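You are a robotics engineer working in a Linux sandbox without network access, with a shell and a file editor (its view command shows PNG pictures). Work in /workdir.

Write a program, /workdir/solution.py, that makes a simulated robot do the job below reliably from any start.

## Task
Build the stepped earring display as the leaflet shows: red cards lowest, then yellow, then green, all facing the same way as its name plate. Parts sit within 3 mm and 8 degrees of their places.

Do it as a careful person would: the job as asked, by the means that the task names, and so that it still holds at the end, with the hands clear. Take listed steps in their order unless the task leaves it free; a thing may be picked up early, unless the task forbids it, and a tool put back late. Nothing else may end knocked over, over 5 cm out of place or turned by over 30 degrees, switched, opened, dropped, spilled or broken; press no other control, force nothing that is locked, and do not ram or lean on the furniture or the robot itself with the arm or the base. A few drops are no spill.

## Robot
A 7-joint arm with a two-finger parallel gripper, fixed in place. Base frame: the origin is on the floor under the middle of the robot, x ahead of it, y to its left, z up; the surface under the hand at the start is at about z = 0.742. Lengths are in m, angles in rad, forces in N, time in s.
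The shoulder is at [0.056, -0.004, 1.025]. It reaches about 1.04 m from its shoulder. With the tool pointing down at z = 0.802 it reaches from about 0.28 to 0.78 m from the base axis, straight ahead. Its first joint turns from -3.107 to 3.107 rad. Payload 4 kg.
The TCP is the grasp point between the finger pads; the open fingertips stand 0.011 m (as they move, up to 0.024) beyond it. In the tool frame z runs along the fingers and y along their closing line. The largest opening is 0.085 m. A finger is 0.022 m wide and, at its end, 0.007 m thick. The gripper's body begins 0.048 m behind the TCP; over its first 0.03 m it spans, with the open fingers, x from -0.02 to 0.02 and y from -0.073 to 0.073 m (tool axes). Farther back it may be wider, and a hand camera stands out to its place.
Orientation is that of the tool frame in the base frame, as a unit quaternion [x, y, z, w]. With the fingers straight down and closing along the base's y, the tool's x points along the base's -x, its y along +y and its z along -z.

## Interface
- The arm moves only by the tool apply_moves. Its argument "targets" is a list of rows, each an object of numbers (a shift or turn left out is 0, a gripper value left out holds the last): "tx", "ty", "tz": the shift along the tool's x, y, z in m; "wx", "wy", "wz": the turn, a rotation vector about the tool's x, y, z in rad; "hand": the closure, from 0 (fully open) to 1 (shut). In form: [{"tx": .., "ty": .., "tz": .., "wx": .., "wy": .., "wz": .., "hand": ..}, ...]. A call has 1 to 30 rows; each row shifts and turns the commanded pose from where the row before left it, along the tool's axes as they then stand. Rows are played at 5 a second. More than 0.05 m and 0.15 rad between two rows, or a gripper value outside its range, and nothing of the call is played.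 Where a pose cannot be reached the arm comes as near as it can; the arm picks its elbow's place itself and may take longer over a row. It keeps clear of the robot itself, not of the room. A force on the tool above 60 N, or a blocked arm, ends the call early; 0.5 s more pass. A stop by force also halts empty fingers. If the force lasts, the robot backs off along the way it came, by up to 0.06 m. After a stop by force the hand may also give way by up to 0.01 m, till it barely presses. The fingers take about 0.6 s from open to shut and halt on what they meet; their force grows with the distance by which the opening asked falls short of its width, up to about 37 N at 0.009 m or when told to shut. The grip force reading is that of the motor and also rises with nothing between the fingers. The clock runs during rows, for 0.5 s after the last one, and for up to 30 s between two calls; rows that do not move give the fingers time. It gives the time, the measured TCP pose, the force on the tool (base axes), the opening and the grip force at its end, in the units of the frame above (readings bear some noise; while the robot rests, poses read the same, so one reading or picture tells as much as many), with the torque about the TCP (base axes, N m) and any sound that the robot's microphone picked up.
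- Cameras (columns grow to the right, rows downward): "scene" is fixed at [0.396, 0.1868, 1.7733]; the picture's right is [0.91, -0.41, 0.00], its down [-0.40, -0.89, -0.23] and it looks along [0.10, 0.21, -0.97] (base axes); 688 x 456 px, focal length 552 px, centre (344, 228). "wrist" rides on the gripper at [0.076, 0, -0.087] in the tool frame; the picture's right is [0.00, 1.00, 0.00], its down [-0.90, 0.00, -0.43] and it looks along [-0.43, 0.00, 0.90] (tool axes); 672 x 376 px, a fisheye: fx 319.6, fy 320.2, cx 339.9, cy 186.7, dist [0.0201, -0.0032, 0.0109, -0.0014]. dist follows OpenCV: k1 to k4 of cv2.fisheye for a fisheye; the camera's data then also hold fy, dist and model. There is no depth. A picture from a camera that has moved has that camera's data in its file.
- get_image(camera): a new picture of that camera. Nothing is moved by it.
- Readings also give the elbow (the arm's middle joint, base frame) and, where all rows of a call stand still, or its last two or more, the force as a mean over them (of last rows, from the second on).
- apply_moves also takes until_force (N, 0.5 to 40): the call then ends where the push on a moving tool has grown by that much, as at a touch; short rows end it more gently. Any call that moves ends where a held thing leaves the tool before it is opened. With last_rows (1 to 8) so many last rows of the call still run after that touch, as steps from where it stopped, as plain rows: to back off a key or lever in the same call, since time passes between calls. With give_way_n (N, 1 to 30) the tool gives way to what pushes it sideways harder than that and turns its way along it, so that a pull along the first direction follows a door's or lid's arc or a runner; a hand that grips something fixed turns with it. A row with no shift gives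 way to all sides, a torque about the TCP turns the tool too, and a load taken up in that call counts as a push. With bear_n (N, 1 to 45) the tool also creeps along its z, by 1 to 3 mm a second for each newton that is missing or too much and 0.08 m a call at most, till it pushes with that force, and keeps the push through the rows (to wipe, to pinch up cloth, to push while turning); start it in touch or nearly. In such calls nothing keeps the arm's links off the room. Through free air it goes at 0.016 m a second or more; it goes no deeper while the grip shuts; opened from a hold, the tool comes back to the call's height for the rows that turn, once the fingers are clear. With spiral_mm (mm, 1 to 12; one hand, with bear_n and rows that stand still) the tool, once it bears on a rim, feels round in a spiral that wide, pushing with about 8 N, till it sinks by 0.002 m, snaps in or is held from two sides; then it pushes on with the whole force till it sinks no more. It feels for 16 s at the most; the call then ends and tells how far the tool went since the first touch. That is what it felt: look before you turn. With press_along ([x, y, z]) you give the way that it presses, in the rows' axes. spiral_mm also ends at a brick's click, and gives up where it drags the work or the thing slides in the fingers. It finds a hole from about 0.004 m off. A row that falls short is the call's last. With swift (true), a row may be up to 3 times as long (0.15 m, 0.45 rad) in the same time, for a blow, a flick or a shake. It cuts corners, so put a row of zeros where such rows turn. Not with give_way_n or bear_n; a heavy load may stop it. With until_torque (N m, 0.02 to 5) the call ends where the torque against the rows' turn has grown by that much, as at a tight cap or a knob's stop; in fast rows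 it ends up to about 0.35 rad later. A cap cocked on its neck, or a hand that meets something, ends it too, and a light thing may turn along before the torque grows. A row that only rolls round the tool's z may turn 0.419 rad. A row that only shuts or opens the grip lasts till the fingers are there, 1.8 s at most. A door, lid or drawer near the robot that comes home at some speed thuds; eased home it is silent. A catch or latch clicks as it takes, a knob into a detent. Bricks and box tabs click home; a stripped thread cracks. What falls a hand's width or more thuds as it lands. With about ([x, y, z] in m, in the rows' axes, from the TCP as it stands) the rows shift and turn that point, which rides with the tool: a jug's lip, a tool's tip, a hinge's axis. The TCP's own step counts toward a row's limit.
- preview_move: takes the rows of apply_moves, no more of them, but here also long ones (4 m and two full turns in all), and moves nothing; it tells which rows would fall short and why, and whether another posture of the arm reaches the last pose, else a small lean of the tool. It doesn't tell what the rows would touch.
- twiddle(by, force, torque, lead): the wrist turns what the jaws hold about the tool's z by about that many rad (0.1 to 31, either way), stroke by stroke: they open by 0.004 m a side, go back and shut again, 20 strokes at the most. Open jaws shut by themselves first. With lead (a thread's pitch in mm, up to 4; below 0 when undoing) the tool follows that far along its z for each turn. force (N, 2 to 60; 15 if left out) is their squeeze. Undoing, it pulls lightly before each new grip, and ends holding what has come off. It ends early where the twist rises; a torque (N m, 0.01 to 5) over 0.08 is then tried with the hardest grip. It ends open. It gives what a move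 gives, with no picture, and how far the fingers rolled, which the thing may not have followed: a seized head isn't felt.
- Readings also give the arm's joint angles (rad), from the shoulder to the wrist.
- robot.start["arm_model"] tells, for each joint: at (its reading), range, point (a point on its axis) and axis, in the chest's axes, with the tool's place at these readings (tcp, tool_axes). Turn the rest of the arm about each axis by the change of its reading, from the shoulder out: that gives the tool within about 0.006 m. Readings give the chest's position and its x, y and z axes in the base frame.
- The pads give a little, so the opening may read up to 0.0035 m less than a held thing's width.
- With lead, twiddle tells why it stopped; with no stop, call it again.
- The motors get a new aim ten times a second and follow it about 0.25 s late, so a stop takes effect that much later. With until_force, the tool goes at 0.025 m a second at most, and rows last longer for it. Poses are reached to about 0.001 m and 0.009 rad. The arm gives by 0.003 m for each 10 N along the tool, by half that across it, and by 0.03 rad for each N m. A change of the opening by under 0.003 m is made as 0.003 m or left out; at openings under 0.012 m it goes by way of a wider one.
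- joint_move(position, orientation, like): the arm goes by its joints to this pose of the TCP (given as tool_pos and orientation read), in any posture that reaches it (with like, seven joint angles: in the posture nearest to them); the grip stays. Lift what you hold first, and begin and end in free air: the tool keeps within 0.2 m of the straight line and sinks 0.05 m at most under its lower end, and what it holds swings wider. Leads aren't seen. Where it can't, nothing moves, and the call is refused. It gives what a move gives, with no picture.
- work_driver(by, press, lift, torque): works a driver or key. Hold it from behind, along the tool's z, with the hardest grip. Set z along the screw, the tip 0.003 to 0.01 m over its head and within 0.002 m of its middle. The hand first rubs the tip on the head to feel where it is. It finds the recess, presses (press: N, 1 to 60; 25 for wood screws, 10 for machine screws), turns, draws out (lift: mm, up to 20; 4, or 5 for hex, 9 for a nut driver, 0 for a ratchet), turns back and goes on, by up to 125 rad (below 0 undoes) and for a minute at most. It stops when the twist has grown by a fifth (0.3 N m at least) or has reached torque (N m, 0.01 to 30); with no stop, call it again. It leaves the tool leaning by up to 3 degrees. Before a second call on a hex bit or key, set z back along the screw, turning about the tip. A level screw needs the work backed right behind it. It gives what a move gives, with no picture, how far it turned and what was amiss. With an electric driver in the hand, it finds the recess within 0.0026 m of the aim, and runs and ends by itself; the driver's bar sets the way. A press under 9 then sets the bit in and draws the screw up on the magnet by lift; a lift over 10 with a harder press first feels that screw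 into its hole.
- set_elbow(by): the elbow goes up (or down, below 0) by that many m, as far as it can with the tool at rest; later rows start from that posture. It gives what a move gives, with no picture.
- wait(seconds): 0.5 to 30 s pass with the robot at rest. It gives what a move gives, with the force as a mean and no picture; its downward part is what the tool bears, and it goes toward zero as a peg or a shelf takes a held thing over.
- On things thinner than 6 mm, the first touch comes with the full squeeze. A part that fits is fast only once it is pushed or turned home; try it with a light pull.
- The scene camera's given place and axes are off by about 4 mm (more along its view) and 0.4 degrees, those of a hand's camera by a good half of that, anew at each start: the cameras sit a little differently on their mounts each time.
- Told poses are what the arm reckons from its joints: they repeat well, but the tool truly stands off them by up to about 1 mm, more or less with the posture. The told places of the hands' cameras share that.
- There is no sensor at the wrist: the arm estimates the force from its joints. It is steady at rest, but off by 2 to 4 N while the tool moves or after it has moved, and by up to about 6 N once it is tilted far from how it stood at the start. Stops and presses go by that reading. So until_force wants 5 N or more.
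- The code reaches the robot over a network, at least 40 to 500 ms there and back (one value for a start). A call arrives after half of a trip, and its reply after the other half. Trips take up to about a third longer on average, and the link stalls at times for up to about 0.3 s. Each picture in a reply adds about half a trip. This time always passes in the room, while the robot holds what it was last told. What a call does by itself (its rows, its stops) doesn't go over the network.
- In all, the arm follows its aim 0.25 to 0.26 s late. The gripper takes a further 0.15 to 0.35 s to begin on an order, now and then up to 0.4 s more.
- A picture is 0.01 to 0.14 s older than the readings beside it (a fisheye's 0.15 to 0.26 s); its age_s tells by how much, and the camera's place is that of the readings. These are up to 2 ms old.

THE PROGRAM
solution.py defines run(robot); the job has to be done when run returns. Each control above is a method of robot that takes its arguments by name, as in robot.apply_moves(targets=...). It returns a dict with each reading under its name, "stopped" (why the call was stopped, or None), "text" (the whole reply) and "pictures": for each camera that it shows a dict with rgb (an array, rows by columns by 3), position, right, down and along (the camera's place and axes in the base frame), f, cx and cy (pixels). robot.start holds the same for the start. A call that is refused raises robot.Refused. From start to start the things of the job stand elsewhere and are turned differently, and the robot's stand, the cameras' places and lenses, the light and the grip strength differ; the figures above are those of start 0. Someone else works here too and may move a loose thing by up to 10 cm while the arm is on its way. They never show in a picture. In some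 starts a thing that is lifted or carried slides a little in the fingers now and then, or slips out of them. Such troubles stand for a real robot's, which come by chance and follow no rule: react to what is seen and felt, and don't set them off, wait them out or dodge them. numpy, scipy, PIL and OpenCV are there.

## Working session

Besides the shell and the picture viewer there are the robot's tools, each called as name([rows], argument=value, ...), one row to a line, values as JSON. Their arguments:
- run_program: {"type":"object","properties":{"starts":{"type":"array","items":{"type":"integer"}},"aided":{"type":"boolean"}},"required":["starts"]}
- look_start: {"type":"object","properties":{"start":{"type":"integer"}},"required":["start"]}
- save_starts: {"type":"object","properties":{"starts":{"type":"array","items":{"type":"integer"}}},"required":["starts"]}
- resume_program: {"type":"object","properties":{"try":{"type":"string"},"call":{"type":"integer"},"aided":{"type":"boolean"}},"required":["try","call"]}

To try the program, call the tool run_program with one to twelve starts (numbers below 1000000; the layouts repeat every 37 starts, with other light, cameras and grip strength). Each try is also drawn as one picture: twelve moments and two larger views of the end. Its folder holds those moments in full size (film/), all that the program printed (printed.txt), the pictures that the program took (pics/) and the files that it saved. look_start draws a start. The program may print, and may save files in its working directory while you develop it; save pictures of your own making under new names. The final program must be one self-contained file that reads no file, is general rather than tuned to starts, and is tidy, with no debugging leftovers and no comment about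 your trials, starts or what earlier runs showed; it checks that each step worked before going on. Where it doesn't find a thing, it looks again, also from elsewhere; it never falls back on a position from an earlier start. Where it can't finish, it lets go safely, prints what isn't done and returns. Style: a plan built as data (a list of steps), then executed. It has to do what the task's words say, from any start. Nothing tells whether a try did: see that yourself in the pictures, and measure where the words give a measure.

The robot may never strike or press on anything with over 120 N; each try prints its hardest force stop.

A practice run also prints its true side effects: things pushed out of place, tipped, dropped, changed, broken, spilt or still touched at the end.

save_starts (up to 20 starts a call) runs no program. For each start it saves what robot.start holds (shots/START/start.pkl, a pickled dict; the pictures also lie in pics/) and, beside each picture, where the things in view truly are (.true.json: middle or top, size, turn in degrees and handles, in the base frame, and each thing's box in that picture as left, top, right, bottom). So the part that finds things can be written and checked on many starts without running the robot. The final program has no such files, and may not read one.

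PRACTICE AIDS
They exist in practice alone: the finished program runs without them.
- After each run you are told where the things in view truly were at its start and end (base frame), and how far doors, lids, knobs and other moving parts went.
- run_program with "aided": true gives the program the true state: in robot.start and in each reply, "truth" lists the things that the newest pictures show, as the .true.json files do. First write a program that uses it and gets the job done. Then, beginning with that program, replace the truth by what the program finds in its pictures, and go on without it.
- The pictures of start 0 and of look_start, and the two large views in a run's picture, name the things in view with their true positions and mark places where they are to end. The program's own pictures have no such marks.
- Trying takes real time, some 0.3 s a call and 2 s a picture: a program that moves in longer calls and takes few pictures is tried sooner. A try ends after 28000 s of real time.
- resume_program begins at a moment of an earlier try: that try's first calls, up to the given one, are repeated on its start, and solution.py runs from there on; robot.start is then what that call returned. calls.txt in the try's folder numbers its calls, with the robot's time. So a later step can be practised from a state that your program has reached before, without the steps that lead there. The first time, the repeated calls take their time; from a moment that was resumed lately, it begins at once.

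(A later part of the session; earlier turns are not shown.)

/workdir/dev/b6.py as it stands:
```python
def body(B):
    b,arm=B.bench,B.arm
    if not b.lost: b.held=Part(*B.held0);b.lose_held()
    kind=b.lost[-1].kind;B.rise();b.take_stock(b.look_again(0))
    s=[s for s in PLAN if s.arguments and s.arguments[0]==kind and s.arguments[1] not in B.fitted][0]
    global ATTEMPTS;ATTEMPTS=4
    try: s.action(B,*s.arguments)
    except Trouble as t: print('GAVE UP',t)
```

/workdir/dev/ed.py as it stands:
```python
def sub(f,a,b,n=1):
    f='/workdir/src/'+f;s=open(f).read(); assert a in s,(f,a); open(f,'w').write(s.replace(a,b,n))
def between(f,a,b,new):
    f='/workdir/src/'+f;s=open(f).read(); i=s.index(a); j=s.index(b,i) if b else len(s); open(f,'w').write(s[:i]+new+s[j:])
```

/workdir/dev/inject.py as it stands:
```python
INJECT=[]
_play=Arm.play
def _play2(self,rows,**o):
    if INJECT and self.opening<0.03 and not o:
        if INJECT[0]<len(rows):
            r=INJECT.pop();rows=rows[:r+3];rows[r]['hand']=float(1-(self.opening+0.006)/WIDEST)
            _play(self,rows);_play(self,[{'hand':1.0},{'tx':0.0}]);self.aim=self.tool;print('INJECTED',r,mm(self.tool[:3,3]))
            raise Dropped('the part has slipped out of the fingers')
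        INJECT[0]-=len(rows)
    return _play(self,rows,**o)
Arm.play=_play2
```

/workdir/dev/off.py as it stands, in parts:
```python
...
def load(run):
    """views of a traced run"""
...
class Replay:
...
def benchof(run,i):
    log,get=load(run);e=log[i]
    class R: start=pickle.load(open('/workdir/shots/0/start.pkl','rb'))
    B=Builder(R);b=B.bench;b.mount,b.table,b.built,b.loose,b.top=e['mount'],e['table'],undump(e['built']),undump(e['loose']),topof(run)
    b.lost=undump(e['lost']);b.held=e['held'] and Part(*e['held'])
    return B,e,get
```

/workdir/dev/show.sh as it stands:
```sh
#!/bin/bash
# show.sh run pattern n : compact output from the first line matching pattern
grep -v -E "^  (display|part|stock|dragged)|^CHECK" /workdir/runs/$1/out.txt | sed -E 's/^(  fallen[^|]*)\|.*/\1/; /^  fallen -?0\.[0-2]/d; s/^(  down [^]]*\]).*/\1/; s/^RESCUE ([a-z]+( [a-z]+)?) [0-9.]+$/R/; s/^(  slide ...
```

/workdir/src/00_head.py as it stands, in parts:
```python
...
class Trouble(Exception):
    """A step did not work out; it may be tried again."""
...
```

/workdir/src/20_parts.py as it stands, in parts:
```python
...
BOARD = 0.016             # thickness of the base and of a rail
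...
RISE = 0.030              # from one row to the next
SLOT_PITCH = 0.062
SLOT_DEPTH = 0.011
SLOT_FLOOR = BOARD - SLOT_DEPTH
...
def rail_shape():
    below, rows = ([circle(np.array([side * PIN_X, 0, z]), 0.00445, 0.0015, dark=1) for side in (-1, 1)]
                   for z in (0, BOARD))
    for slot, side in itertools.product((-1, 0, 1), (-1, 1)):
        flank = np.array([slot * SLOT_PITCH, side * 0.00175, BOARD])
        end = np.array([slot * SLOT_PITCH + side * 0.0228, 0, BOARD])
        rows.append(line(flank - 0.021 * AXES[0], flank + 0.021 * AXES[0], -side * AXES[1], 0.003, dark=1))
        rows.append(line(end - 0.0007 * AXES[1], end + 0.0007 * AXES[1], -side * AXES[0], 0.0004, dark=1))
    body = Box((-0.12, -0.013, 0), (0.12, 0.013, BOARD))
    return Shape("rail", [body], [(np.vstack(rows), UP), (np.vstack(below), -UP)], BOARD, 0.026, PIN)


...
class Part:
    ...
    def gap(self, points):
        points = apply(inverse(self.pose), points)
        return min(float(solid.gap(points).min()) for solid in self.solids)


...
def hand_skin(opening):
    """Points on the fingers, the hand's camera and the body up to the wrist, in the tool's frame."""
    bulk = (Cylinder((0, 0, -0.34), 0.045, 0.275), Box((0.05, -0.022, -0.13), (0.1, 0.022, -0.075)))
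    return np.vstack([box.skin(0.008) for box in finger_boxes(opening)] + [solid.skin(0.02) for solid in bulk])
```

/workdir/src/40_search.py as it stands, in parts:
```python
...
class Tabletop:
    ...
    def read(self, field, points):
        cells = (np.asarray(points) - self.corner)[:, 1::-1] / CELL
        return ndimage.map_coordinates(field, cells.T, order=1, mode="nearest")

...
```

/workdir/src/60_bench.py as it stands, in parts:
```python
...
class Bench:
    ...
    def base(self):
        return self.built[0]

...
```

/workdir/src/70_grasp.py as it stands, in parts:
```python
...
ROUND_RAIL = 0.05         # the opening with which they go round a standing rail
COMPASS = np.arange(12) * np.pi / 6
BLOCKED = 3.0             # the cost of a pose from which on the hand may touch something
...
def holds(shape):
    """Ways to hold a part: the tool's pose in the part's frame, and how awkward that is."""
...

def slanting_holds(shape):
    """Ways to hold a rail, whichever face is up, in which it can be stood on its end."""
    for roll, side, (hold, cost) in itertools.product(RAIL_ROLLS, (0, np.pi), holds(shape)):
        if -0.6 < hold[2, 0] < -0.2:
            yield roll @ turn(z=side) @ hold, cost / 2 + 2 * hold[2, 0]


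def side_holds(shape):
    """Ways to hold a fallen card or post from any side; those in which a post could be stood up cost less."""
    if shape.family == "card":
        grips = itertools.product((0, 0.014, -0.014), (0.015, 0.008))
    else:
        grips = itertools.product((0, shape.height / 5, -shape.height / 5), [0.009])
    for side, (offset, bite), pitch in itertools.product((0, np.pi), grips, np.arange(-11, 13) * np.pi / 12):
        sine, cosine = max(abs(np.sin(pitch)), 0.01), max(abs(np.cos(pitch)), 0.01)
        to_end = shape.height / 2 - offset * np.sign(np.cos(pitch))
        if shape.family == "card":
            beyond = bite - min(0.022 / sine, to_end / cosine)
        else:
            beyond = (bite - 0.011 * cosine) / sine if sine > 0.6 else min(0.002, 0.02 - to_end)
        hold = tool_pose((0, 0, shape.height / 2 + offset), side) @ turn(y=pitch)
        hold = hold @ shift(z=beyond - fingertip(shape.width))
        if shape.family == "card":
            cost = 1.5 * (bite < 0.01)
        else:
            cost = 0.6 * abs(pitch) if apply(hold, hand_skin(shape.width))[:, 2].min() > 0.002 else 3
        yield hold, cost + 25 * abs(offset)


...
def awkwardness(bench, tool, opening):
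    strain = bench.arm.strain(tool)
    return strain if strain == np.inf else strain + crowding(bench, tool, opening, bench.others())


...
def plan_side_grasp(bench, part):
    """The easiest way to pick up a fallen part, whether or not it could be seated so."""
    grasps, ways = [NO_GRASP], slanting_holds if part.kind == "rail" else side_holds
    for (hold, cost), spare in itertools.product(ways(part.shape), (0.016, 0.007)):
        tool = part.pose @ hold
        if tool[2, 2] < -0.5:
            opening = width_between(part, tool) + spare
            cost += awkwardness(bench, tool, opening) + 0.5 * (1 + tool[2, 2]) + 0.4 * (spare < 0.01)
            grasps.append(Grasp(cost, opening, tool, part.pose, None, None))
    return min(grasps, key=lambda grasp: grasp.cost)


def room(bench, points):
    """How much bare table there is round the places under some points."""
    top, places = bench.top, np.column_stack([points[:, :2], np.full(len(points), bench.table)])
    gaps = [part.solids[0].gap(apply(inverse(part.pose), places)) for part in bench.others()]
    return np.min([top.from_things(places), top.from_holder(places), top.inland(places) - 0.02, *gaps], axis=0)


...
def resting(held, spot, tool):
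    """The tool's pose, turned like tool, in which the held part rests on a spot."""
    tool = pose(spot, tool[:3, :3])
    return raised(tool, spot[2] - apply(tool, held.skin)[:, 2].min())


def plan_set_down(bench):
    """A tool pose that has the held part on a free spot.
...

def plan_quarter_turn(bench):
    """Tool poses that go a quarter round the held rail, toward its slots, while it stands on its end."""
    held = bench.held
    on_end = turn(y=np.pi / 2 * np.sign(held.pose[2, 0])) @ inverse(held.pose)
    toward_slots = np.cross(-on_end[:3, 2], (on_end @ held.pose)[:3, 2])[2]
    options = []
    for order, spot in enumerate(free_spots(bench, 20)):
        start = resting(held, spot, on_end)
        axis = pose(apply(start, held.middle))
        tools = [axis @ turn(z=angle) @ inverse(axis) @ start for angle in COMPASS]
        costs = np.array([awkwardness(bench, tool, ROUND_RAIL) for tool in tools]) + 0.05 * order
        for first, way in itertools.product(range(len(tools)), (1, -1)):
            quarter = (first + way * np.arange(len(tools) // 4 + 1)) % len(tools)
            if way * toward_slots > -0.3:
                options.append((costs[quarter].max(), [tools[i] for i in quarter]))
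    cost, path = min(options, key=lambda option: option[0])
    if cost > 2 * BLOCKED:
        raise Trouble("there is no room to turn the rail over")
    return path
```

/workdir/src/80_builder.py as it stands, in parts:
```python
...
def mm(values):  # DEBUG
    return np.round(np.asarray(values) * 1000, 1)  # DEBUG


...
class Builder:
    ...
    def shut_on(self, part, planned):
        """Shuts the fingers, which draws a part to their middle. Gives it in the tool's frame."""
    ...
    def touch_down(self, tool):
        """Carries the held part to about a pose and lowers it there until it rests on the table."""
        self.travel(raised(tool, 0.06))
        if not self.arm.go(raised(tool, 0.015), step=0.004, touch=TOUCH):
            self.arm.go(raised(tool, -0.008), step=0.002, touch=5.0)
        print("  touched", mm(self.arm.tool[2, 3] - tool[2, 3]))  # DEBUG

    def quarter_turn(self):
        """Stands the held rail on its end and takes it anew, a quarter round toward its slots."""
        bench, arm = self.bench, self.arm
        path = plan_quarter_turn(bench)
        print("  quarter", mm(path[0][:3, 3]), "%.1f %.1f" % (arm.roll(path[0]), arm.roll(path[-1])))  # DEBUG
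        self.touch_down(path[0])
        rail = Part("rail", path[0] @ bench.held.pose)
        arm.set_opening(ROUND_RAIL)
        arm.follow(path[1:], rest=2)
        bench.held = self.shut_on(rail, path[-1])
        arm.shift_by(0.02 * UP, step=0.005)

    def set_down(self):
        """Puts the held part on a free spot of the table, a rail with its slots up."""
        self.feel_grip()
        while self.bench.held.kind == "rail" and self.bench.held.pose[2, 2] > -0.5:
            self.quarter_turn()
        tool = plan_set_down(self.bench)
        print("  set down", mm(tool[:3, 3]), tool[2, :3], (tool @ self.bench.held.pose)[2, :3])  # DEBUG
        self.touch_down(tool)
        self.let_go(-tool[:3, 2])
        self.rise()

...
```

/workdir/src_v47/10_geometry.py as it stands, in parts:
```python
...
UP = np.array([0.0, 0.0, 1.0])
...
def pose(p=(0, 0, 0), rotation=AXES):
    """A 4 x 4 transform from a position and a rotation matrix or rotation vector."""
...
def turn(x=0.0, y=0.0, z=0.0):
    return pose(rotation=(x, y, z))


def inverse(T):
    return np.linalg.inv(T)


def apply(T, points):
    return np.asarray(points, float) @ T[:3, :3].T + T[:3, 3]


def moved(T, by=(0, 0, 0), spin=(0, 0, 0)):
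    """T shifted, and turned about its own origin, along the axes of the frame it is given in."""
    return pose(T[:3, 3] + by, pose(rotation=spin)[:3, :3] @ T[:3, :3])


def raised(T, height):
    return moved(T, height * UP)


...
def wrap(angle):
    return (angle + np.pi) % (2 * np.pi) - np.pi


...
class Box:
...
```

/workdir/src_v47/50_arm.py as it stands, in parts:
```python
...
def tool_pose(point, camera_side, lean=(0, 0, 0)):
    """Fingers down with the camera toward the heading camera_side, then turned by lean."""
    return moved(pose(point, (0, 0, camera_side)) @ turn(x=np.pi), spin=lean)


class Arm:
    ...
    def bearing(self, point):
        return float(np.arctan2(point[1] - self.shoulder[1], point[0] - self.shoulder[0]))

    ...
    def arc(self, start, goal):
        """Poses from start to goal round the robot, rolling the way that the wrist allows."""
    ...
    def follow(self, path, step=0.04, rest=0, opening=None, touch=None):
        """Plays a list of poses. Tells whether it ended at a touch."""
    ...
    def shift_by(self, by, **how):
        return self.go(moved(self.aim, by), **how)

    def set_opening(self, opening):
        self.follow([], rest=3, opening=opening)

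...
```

```bash
cd /workdir && python - <<'E'
exec(open('dev/ed.py').read())
F='70_grasp.py'
between(F,'def slanting_holds','def side_holds','''def rail_holds(shape):
    """Ways to hold a rail whichever face is up; those in which it is easily stood on its end cost less."""
    for roll, side, (hold, cost) in itertools.product(RAIL_ROLLS, (0, np.pi), holds(shape)):
        yield roll @ turn(z=side) @ hold, cost / 2 + 1.5 * (0.7 - hold[2, 0])


''')
sub(F,'slanting_holds if','rail_holds if')
between(F,'def plan_quarter_turn',None,'''def plan_turn_over(bench):
    """Tool poses that lead from having the held rail on its end on a free spot, up it, to a hold from above."""
    def way_up(low):
        end = apply(low, held.middle) + RAIL_LENGTH / 2 * UP
        return [low, raised(low, end[2] - low[2, 3]), tool_pose(end, arm.bearing(low[:3, 3]) + arm.roll(low))]

    def cost(path):
        return sum(awkwardness(bench, tool, ROUND_RAIL) for tool in path) - 10 * room(bench, path[0][None, :3, 3])[0]

    arm, held = bench.arm, bench.held
    on_end = turn(y=np.copysign(np.pi / 2, held.pose[2, 0] + 0.01 * held.pose[0, 0])) @ inverse(held.pose)
    path = min((way_up(resting(held, spot, turn(z=angle) @ on_end))
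                for spot in free_spots(bench, 20) for angle in COMPASS), key=cost)
    if cost(path) > BLOCKED:
        raise Trouble("there is no room to turn the rail over")
    return path


''')
sub('20_parts.py','''SLOT_PITCH = 0.062
''','''RAIL_LENGTH = 0.240
SLOT_PITCH = 0.062
''')
sub('20_parts.py','Box((-0.12, -0.013, 0), (0.12, 0.013, BOARD))','Box((-RAIL_LENGTH / 2, -0.013, 0), (RAIL_LENGTH / 2, 0.013, BOARD))')
F='80_builder.py'
between(F,'    def quarter_turn','    def set_down','''    def turn_over(self):
        """Stands the held rail on its end, turns it by its top until the slots face the hand, and takes it again."""
        bench, arm = self.bench, self.arm
        low, high, top = plan_turn_over(bench)
        rail = Part("rail", low @ bench.held.pose)
        angle = wrap(np.arctan2(*-low[1::-1, 2]) - np.arctan2(*rail.pose[1::-1, 2]))
        first = moved(top, spin=-angle * (angle * arm.roll(top) > 0) * UP)
        last = moved(first, spin=angle * UP)
        print("  over", mm(low[:3, 3]), "%.1f %.1f %.1f" % (arm.roll(low), arm.roll(first), arm.roll(last)))  # DEBUG
        self.touch_down(low)
        arm.set_opening(ROUND_RAIL)
        arm.follow([high, top, *arm.arc(top, first)], step=0.02, rest=2)
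        bench.held = self.shut_on(rail, first)
        arm.follow([*(raised(T, 0.004) for T in (first, *arm.arc(first, last))), last], step=0.002, rest=2)
        rail.pose = last @ bench.held.pose
        arm.set_opening(ROUND_RAIL)
        arm.follow([*arm.arc(last, top), high, low], step=0.02, rest=2)
        bench.held = self.shut_on(rail, low)
        arm.shift_by(0.02 * UP, step=0.005)

''')
sub(F,'''        while self.bench.held.kind == "rail" and self.bench.held.pose[2, 2] > -0.5:
            self.quarter_turn()''','''        if self.bench.held.kind == "rail" and self.bench.held.pose[2, 2] > -0.5:
            self.turn_over()''')
E
cat > dev/t14.py <<'E'
exec(open('/workdir/dev/off.py').read())
for r in sys.argv[1:]:
    log,get=load(r);i=[k for k,e in enumerate(log) if len(e['built'])==5][0]
    B,e,get=benchof(r,i);b=B.bench;rail=min([p for p in b.loose if p.kind=='rail'],key=lambda p:b.base.gap([p.middle]));b.loose.remove(rail)
    for q in (1,2):
        t=time.process_time()
        p=Part('rail',raised(rail.pose@RAIL_ROLLS[q],.005*(q%2)));g=plan_side_grasp(b,p);b.held=Part('rail',inverse(g.pick)@p.pose)
        print(r,q,'cost %.1f op %.0f pitch %.2f off %.0f'%(g.cost,1000*g.opening,g.pick[2,0],1000*(inverse(p.pose)@g.pick)[0,3]),end=' ')
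        P=low,high,top=plan_turn_over(b);R=Part('rail',P[0]@b.held.pose)
        angle = wrap(np.arctan2(*-low[1::-1, 2]) - np.arctan2(*R.pose[1::-1, 2]))
        R2=Part('rail',moved(top,spin=angle*UP)@inverse(top)@R.pose)
        print('| roll %.1f angle %.1f c %.1f room %.0f gap %.0f'%(B.arm.roll(low),angle,max(awkwardness(b,T,.05) for T in P),1000*room(b,R.skin).min(),1000*min(X.gap(apply(T,hand_skin(.05))) for T in P for X in(R,R2))),end=' ')
        b.held=Part('rail',inverse(low)@R2.pose);print('%.2f'%b.held.pose[2,2],end=' ')
        T=plan_set_down(b);print('down room %.0f awk %.1f  %.0fs'%(1000*room(b,apply(T,b.held.skin)).min(),awkwardness(b,T,.04),time.process_time()-t))
E
python dev/t14.py 047_start{0,1,2,4,9,10,11,12} 046_start{154,156,166,170}
```

```text
047_start0 1 cost 0.9 op 32 pitch 0.35 off -6 | roll 1.8 angle 1.6 c 0.0 room 107 gap 12 -0.94 down room 45 awk 0.0  4s
047_start0 2 cost 1.1 op 42 pitch 0.35 off 6 | roll 1.8 angle -3.1 c 0.0 room 111 gap 12 -0.94 down room 40 awk 0.0  4s
047_start1 1 cost 0.9 op 32 pitch 0.35 off -6 | roll 1.8 angle 1.6 c 0.0 room 130 gap 12 -0.94 down room 43 awk 0.0  3s
047_start1 2 cost 0.9 op 42 pitch 0.35 off -6 | roll -1.9 angle -3.1 c 0.0 room 128 gap 12 -0.94 down room 43 awk 0.0  3s
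047_start2 1 cost 1.8 op 23 pitch 0.35 off 6 | roll 1.8 angle -1.6 c 0.0 room 127 gap 12 -0.94 down room 35 awk 0.0  3s
047_start2 2 cost 3.3 op 33 pitch 0.35 off 6 | roll 1.8 angle -3.1 c 0.0 room 132 gap 12 -0.94 down room 35 awk 0.0  3s
047_start4 1 cost 1.0 op 32 pitch 0.35 off -6 | roll 2.1 angle 1.6 c 0.0 room 123 gap 12 -0.94 down room 45 awk 0.0  4s
047_start4 2 cost 1.5 op 33 pitch 0.35 off -6 | roll -2.1 angle -3.1 c 0.0 room 112 gap 12 -0.94 down room 45 awk 0.0  4s
047_start9 1 cost 0.9 op 32 pitch 0.35 off 6 | roll 1.9 angle -1.6 c 0.0 room 131 gap 12 -0.94 down room 37 awk 0.0  3s
047_start9 2 cost 0.9 op 42 pitch 0.35 off 6 | roll 1.9 angle -3.1 c 0.0 room 135 gap 12 -0.94 down room 37 awk 0.0  3s
047_start10 1 cost 0.9 op 32 pitch 0.35 off -6 | roll 2.1 angle 1.6 c 0.0 room 93 gap 12 -0.94 down room 31 awk 0.0  3s
047_start10 2 cost 0.9 op 42 pitch 0.35 off -6 | roll -2.1 angle -3.1 c 0.0 room 96 gap 12 -0.94 down room 31 awk 0.0  3s
047_start11 1 cost 1.2 op 32 pitch 0.46 off -7 | roll 1.8 angle 1.6 c 0.0 room 96 gap 12 -0.89 down room 33 awk 0.0  4s
047_start11 2 cost 1.7 op 33 pitch 0.46 off -7 | roll -1.9 angle -3.1 c 0.0 room 98 gap 12 -0.89 down room 33 awk 0.0  4s
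047_start12 1 cost 0.9 op 32 pitch 0.35 off -6 | roll 1.8 angle 1.6 c 0.0 room 118 gap 12 -0.94 down room 32 awk 0.0  4s
047_start12 2 cost 0.9 op 42 pitch 0.35 off -6 | roll -1.8 angle -3.1 c 0.0 room 125 gap 12 -0.94 down room 32 awk 0.0  4s
046_start154 1 cost 0.9 op 32 pitch 0.35 off -6 | roll 1.7 angle 1.6 c 0.0 room 107 gap 12 -0.94 down room 31 awk 0.0  4s
046_start154 2 cost 1.2 op 42 pitch 0.46 off -32 | roll -1.9 angle -3.1 c 0.0 room 113 gap 12 -0.89 down room 37 awk 0.2  4s
046_start156 1 cost 1.3 op 23 pitch 0.35 off 6 | roll 2.2 angle -1.6 c 0.0 room 118 gap 12 -0.94 down room 53 awk 0.0  4s
046_start156 2 cost 2.2 op 33 pitch 0.35 off 6 | roll 2.2 angle -3.1 c 0.0 room 123 gap 12 -0.94 down room 53 awk 0.0  4s
046_start166 1 cost 0.9 op 32 pitch 0.35 off -6 | roll 2.1 angle 1.6 c 0.0 room 136 gap 12 -0.94 down room 49 awk 0.0  4s
046_start166 2 cost 0.9 op 42 pitch 0.35 off -6 | roll -2.1 angle -3.1 c 0.0 room 120 gap 12 -0.94 down room 45 awk 0.0  4s
046_start170 1 cost 0.9 op 32 pitch 0.35 off -6 | roll 2.1 angle 1.6 c 0.0 room 94 gap 12 -0.94 down room 45 awk 0.0  4s
046_start170 2 cost 1.2 op 42 pitch 0.35 off 6 | roll 2.1 angle -3.1 c 0.0 room 98 gap 12 -0.94 down room 49 awk 0.0  4s
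```

```bash
cd /workdir && sed -i 's/cost \/ 2 + 1.5 \* (0.7 - hold\[2, 0\])/cost \/ 2 + 2.5 * (0.6 - hold[2, 0])/' src/70_grasp.py && cat > dev/at3.py <<'E'
import sys,glob,pickle
for a in sys.argv[1:]:
    r,i=a.split(':');d=glob.glob('/workdir/runs/'+r)[-1];log=pickle.load(open(d+'/log.pkl','rb'))
    calls=[(int(l.split()[0]),float(l.split()[1])) for l in open(d+'/calls.txt') if l[0].isdigit()]
    print(a,max(n for n,u in calls if u<=log[int(i)]['t']+.01))
E
python dev/at3.py 047_start10:69 047_start12:71; python dev/mk.py dev/b6.py 047_start10:69 047_start12:71
```

```text
047_start10:69 196
047_start12:71 188
```

resume_program(try="047_start12", call=188, aided=true)

```text
start 12: the program ran to its end; ended at 718 s after 91 calls; force stops 0; side effects: none; picture: runs/048_start12/film.png
truly, at the start (base frame, m): display base middle [0.494, 0.4, 0.76], turned -45.0 degrees; short post middle [0.668, 0.302, 0.767], turned 166.0 degrees; short post middle [0.702, 0.089, 0.767], turned -179.0 degrees; tall post middle [0.524, 0.201, 0.782], turned 141.0 degrees; tall post middle [0.647, 0.239, 0.782], turned -91.0 degrees; card rail middle [0.334, 0.197, 0.753], turned -52.0 degrees; card rail middle [0.377, 0.29, 0.753], turned -55.0 degrees; card rail middle [0.533, 0.027, 0.753], turned 136.0 degrees; red earring card middle [0.241, 0.521, 0.78], turned -46.0 degrees; red earring card middle [0.207, 0.383, 0.78], turned -46.0 degrees; red earring card middle [0.337, 0.507, 0.78], turned -46.0 degrees; yellow earring card middle [0.155, 0.438, 0.78], turned -46.0 degrees; yellow earring card middle [0.294, 0.466, 0.78], turned -46.0 degrees; yellow earring card middle [0.328, 0.604, 0.78], turned -46.0 degrees; green earring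 card middle [0.198, 0.479, 0.78], turned -46.0 degrees; green earring card middle [0.285, 0.562, 0.78], turned -46.0 degrees
truly, at the end (base frame, m): display base middle [0.494, 0.4, 0.76], turned -45.0 degrees; short post middle [0.419, 0.473, 0.783], turned -134.0 degrees; short post middle [0.568, 0.326, 0.783], turned -29.0 degrees; tall post middle [0.458, 0.513, 0.798], turned 171.0 degrees; tall post middle [0.607, 0.364, 0.798], turned -61.0 degrees; card rail middle [0.493, 0.4, 0.799], turned 135.0 degrees; card rail middle [0.455, 0.361, 0.769], turned 135.0 degrees; card rail middle [0.533, 0.027, 0.753], turned 136.0 degrees; red earring card middle [0.241, 0.521, 0.78], turned -46.0 degrees; red earring card middle [0.207, 0.383, 0.78], turned -46.0 degrees; red earring card middle [0.337, 0.507, 0.78], turned -46.0 degrees; yellow earring card middle [0.155, 0.438, 0.78], turned -46.0 degrees; yellow earring card middle [0.294, 0.466, 0.78], turned -46.0 degrees; yellow earring card middle [0.328, 0.604, 0.78], turned -46.0 degrees; green earring card middle [0.198, 0.479, 0.78], turned -46.0 degrees; green earring card middle [0.285, 0.562, 0.78], turned -46.0 degrees
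cpu 68 pics 26
```

resume_program(try="047_start10", call=196, aided=true)

```text
start 10: the program ran to its end; ended at 826 s after 125 calls; force stops 0; side effects: none; picture: runs/049_start10/film.png
truly, at the start (base frame, m): display base middle [0.697, 0.311, 0.755], turned -61.0 degrees; short post middle [0.828, 0.114, 0.762], turned 130.0 degrees; short post middle [0.905, 0.015, 0.762], turned -65.0 degrees; tall post middle [0.737, 0.067, 0.777], turned 174.0 degrees; tall post middle [0.686, -0.016, 0.777], turned -7.0 degrees; card rail middle [0.465, 0.191, 0.748], turned 120.0 degrees; card rail middle [0.539, 0.164, 0.748], turned -58.0 degrees; card rail middle [0.561, 0.248, 0.748], turned -60.0 degrees; red earring card middle [0.467, 0.504, 0.775], turned -59.0 degrees; red earring card middle [0.403, 0.377, 0.775], turned -59.0 degrees; red earring card middle [0.558, 0.469, 0.775], turned -59.0 degrees; yellow earring card middle [0.364, 0.442, 0.775], turned -59.0 degrees; yellow earring card middle [0.506, 0.438, 0.775], turned -59.0 degrees; yellow earring card middle [0.57, 0.565, 0.775], turned -59.0 degrees; green earring card middle [0.416, 0.473, 0.775], turned -59.0 degrees; green earring card middle [0.518, 0.535, 0.775], turned -59.0 degrees
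truly, at the end (base frame, m): display base middle [0.697, 0.31, 0.755], turned -61.0 degrees; short post middle [0.646, 0.401, 0.778], turned -147.0 degrees; short post middle [0.748, 0.218, 0.778], turned -81.0 degrees; tall post middle [0.695, 0.428, 0.793], turned 172.0 degrees; tall post middle [0.796, 0.244, 0.793], turned -9.0 degrees; card rail middle [0.465, 0.191, 0.748], turned 120.0 degrees; card rail middle [0.649, 0.283, 0.764], turned -61.0 degrees; card rail middle [0.685, -0.017, 0.748], turned -90.0 degrees; red earring card middle [0.467, 0.504, 0.775], turned -59.0 degrees; red earring card middle [0.403, 0.377, 0.775], turned -59.0 degrees; red earring card middle [0.558, 0.469, 0.775], turned -59.0 degrees; yellow earring card middle [0.364, 0.442, 0.775], turned -59.0 degrees; yellow earring card middle [0.506, 0.438, 0.775], turned -59.0 degrees; yellow earring card middle [0.57, 0.565, 0.775], turned -59.0 degrees; green earring card middle [0.416, 0.473, 0.775], turned -59.0 degrees; green earring card middle [0.518, 0.535, 0.775], turned -59.0 degrees
cpu 88 pics 32
```

```bash
cd /workdir && dev/show.sh 048_start12 1 8 700; dev/show.sh 049_start10 1 8 700; grep -h stopped runs/04[89]*/moves.txt | cut -c1-150
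```

```text
R fallen 0.86 z9 [ 0. 0. -1.]; found 12 [406.3 317.3 752.6]; direct inf side 1.5; shut 25.8 26.0 [-1.1, -0.6, 3.0]; slide 0.0 0.78 0.78 held 13 0.81 25.8 ; over [654.8 165.6 871.7] -1.8 -1.9 1.3; touched 1.2; shut 25.8 26.0 [-0.5, -0.3, 0.6]; shut 25.8 26.5 [-1.5, -0.5, -0.2]; set down [614.8 165.6 775. ] [ 0.46 0. -0.89] [-0. -0. 1.]; touched 1.7;
R fallen 0.95 z8 [-0. 0.04 1. ]; found 18 [614.7 158.6 752.4]; take cost 0.0 pitch 0 lean 0.0 0.0; shut 25.8 26.0 [-0.9, 0.0, 2.2]; slide 0.0 0.83 0.83 held 21 0.86 25.8 ; slide 0.0 0.77 0.77 held 22 0.82 25.8 ; slide 0.0 0.77 0.77 held 23 0.81 25.8 ; down [ 0.3 -0.3 1.1 -0.5 -0.9 -4.5]; PLACED 25 [-0.1 -0.5 0.2 0. 0. -3.2] 0.93 0.91;
R fallen 0.84 z14 [-0. 1. 0.02]; found 12 [568.9 251.3 752.5]; direct inf side 0.8; shut 15.9 16.0 [-1.7, -0.9, 1.6]; slide 0.7 0.75 0.75 held 13 0.75 15.9 ; over [685.3 -24.8 868. ] 2.1 0.6 2.2; touched 2.0; shut 26.1 26.0 [-2.4, -2.7, 1.2]; shut 26.1 26.4 [-0.1, -1.4, 0.5]; set down [685.3 -24.8 767.6] [ 0.56 -0. -0.83] [0. 0. 1.]; touched 1.7;
R fallen 0.86 z9 [-0. 0.02 -1. ]; found 18 [685.9 -16.8 747.5]; direct inf side 0.8; shut 26.1 26.0 [-2.4, -0.9, 1.1]; slide 0.7 0.72 0.73 held 19 0.77 26.1 ; over [685.3 -24.8 867.3] -2.1 -2.1 1.1; touched 1.8; shut 26.1 26.0 [0.3, -1.9, 0.0]; shut 26.1 26.6 [-1.9, -0.1, 1.4]; set down [685.3 -24.8 768.5] [ 0.56 0. -0.83] [-0. 0. 1.]; touched 0.9;
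R fallen 0.95 z9 [-0. -0.02 1. ]; found 24 [685.9 -18. 747.5]; take cost 2.4 pitch 0 lean 0.0 0.0; shut 26.1 26.0 [0.7, -1.4, 1.0]; slide 0.7 0.75 0.75 held 27 0.84 26.1 ; slide 0.7 0.83 0.83 held 28 0.84 26.1 ; slide 0.0 0.71 0.71 held 29 0.79 26.1 ; down [ 0.3 0. 0.8 -2.2 -3. 7.4]; PLACED 31 [-0.4 -0. 0.1 0. -0. -0.5] 0.92 0.88;
42 apply_moves 12 t 580.0 [655.  165.8 872.9] q [-0.09  1.08  0.2   1.23 -1.23  1.49 -0.79] F [-1.9, 1.0, 1.9] op 0.0258 stopped in row 11: the force 
56 apply_moves 12 t 625.1 [614.3 165.6 776.7] q [ 0.83  1.18  0.81  1.09 -0.3   1.24 -1.82] F [-1.4, -0.6, 1.5] op 0.0258 stopped in row 10: the force
86 apply_moves 24 t 710.3 [492.8 400.  818.9] q [ 1.06  0.94  0.63  1.27 -0.56  1.11 -1.16] F [-0.9, -0.1, 1.9] op 0.0258 stopped in row 22: the force
41 apply_moves 12 t 577.9 [685.9 -25.  870. ] q [0.86 1.08 0.91 1.55 0.35 0.59 1.42] F [0.9, -1.4, 0.1] op 0.0159 stopped in row 10: the force on the 
53 apply_moves 12 t 613.9 [685.3 -24.6 769.3] q [-0.31  1.17 -0.    0.96 -0.6   1.27  2.13] F [-1.5, 0.6, 0.7] op 0.0261 stopped in row 10: the force 
76 apply_moves 12 t 690.3 [685.7 -25.2 869.1] q [-0.31  0.95  0.27  1.45 -1.33  1.27 -0.81] F [-2.1, 0.3, 3.3] op 0.0261 stopped in row 10: the force 
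91 apply_moves 12 t 738.6 [685.4 -24.7 769.4] q [-0.35  1.18 -0.09  0.94 -0.52  1.27  2.09] F [-2.6, -1.0, 1.1] op 0.0261 stopped in row 10: the force
120 apply_moves 24 t 818.3 [649.3 282.5 783.1] q [ 0.44  1.07 -0.01  0.94  0.    1.13  1.64] F [-0.6, 0.1, 0.3] op 0.0261 stopped in row 22: the force
```

```bash
cd /workdir && ls && cat build.sh && wc -l src/*.py && ls dev && cat dev/sum.sh dev/show.sh dev/mkrand.sh
```

```text
build.sh
dev
pics
runs
shots
solution.py
src
src_v17
src_v24
src_v42
src_v47
start0
#!/bin/sh
cd /workdir && cat src/*.py dev/trace.py > solution.py && python -c "import solution" && rm -rf __pycache__
    31 src/00_head.py
   175 src/10_geometry.py
   138 src/20_parts.py
   233 src/30_vision.py
   230 src/40_search.py
   141 src/45_fallen.py
   157 src/50_arm.py
   204 src/60_bench.py
   192 src/70_grasp.py
   129 src/75_slide.py
   602 src/80_builder.py
    54 src/90_plan.py
  2286 total
at.py
at2.py
at3.py
b1.py
b2.py
b3.py
b4.py
b5.py
b6.py
b7.py
ba.py
cage.py
collect.py
crop.py
crop2.py
crop3.py
ed.py
inject.py
last.sh
lean.py
lib0.py
mem.py
mk.py
mkrand.sh
mont.py
off.py
rand.py
short.py
show.sh
sum.sh
t1.py
t10.py
t11.py
t12.py
t13.py
t14.py
t2.py
t3.py
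t4.py
t5.py
t6.py
t7.py
t8.py
t9.py
trace.py
v0.py
#!/bin/bash
for d in /workdir/runs/$1*; do echo "== $(basename $d) rescue-steps $(grep -c '^RESCUE' $d/out.txt) spirals $(grep -c SPIRAL $d/out.txt) slid $(grep -c SLID $d/out.txt) downs $(grep -c '^  down' $d/out.txt)"; awk '/^(tall|short|rail|red|green|yellow) /{cur=$1" "$2} /^Noticed/{print "   " cur ": " substr($0,10,90)} /^LEAN/{l=$0; n++; if(V)print "   " $0} /^Not done|^The display|Error|^  (fit|check|set the|draw|find)/{print "   " n, l, substr($0,1,120);l=""}' V=$2 $d/out.txt; done
#!/bin/bash
# show.sh run pattern n : compact output from the first line matching pattern
grep -v -E "^  (display|part|stock|dragged)|^CHECK" /workdir/runs/$1/out.txt | sed -E 's/^(  fallen[^|]*)\|.*/\1/; /^  fallen -?0\.[0-2]/d; s/^(  down [^]]*\]).*/\1/; s/^RESCUE ([a-z]+( [a-z]+)?) [0-9.]+$/R/; s/^(  slide.*held [0-9]+) \[.*\]/\1/' | tr -s ' ' | cut -c1-110 | awk '/^ /{printf "%s;",$0;next}{printf "\n%s",$0}' | grep -E "^(R|Not)" | cut -c1-${4:-330} | tail -n +${2:-1} | head -${3:-14}
#!/bin/sh
cd /workdir && (cat src/*.py dev/inject.py; echo "$1"; cat dev/rand.py dev/trace.py) > solution.py && python -c "import solution" && rm -rf __pycache__
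```

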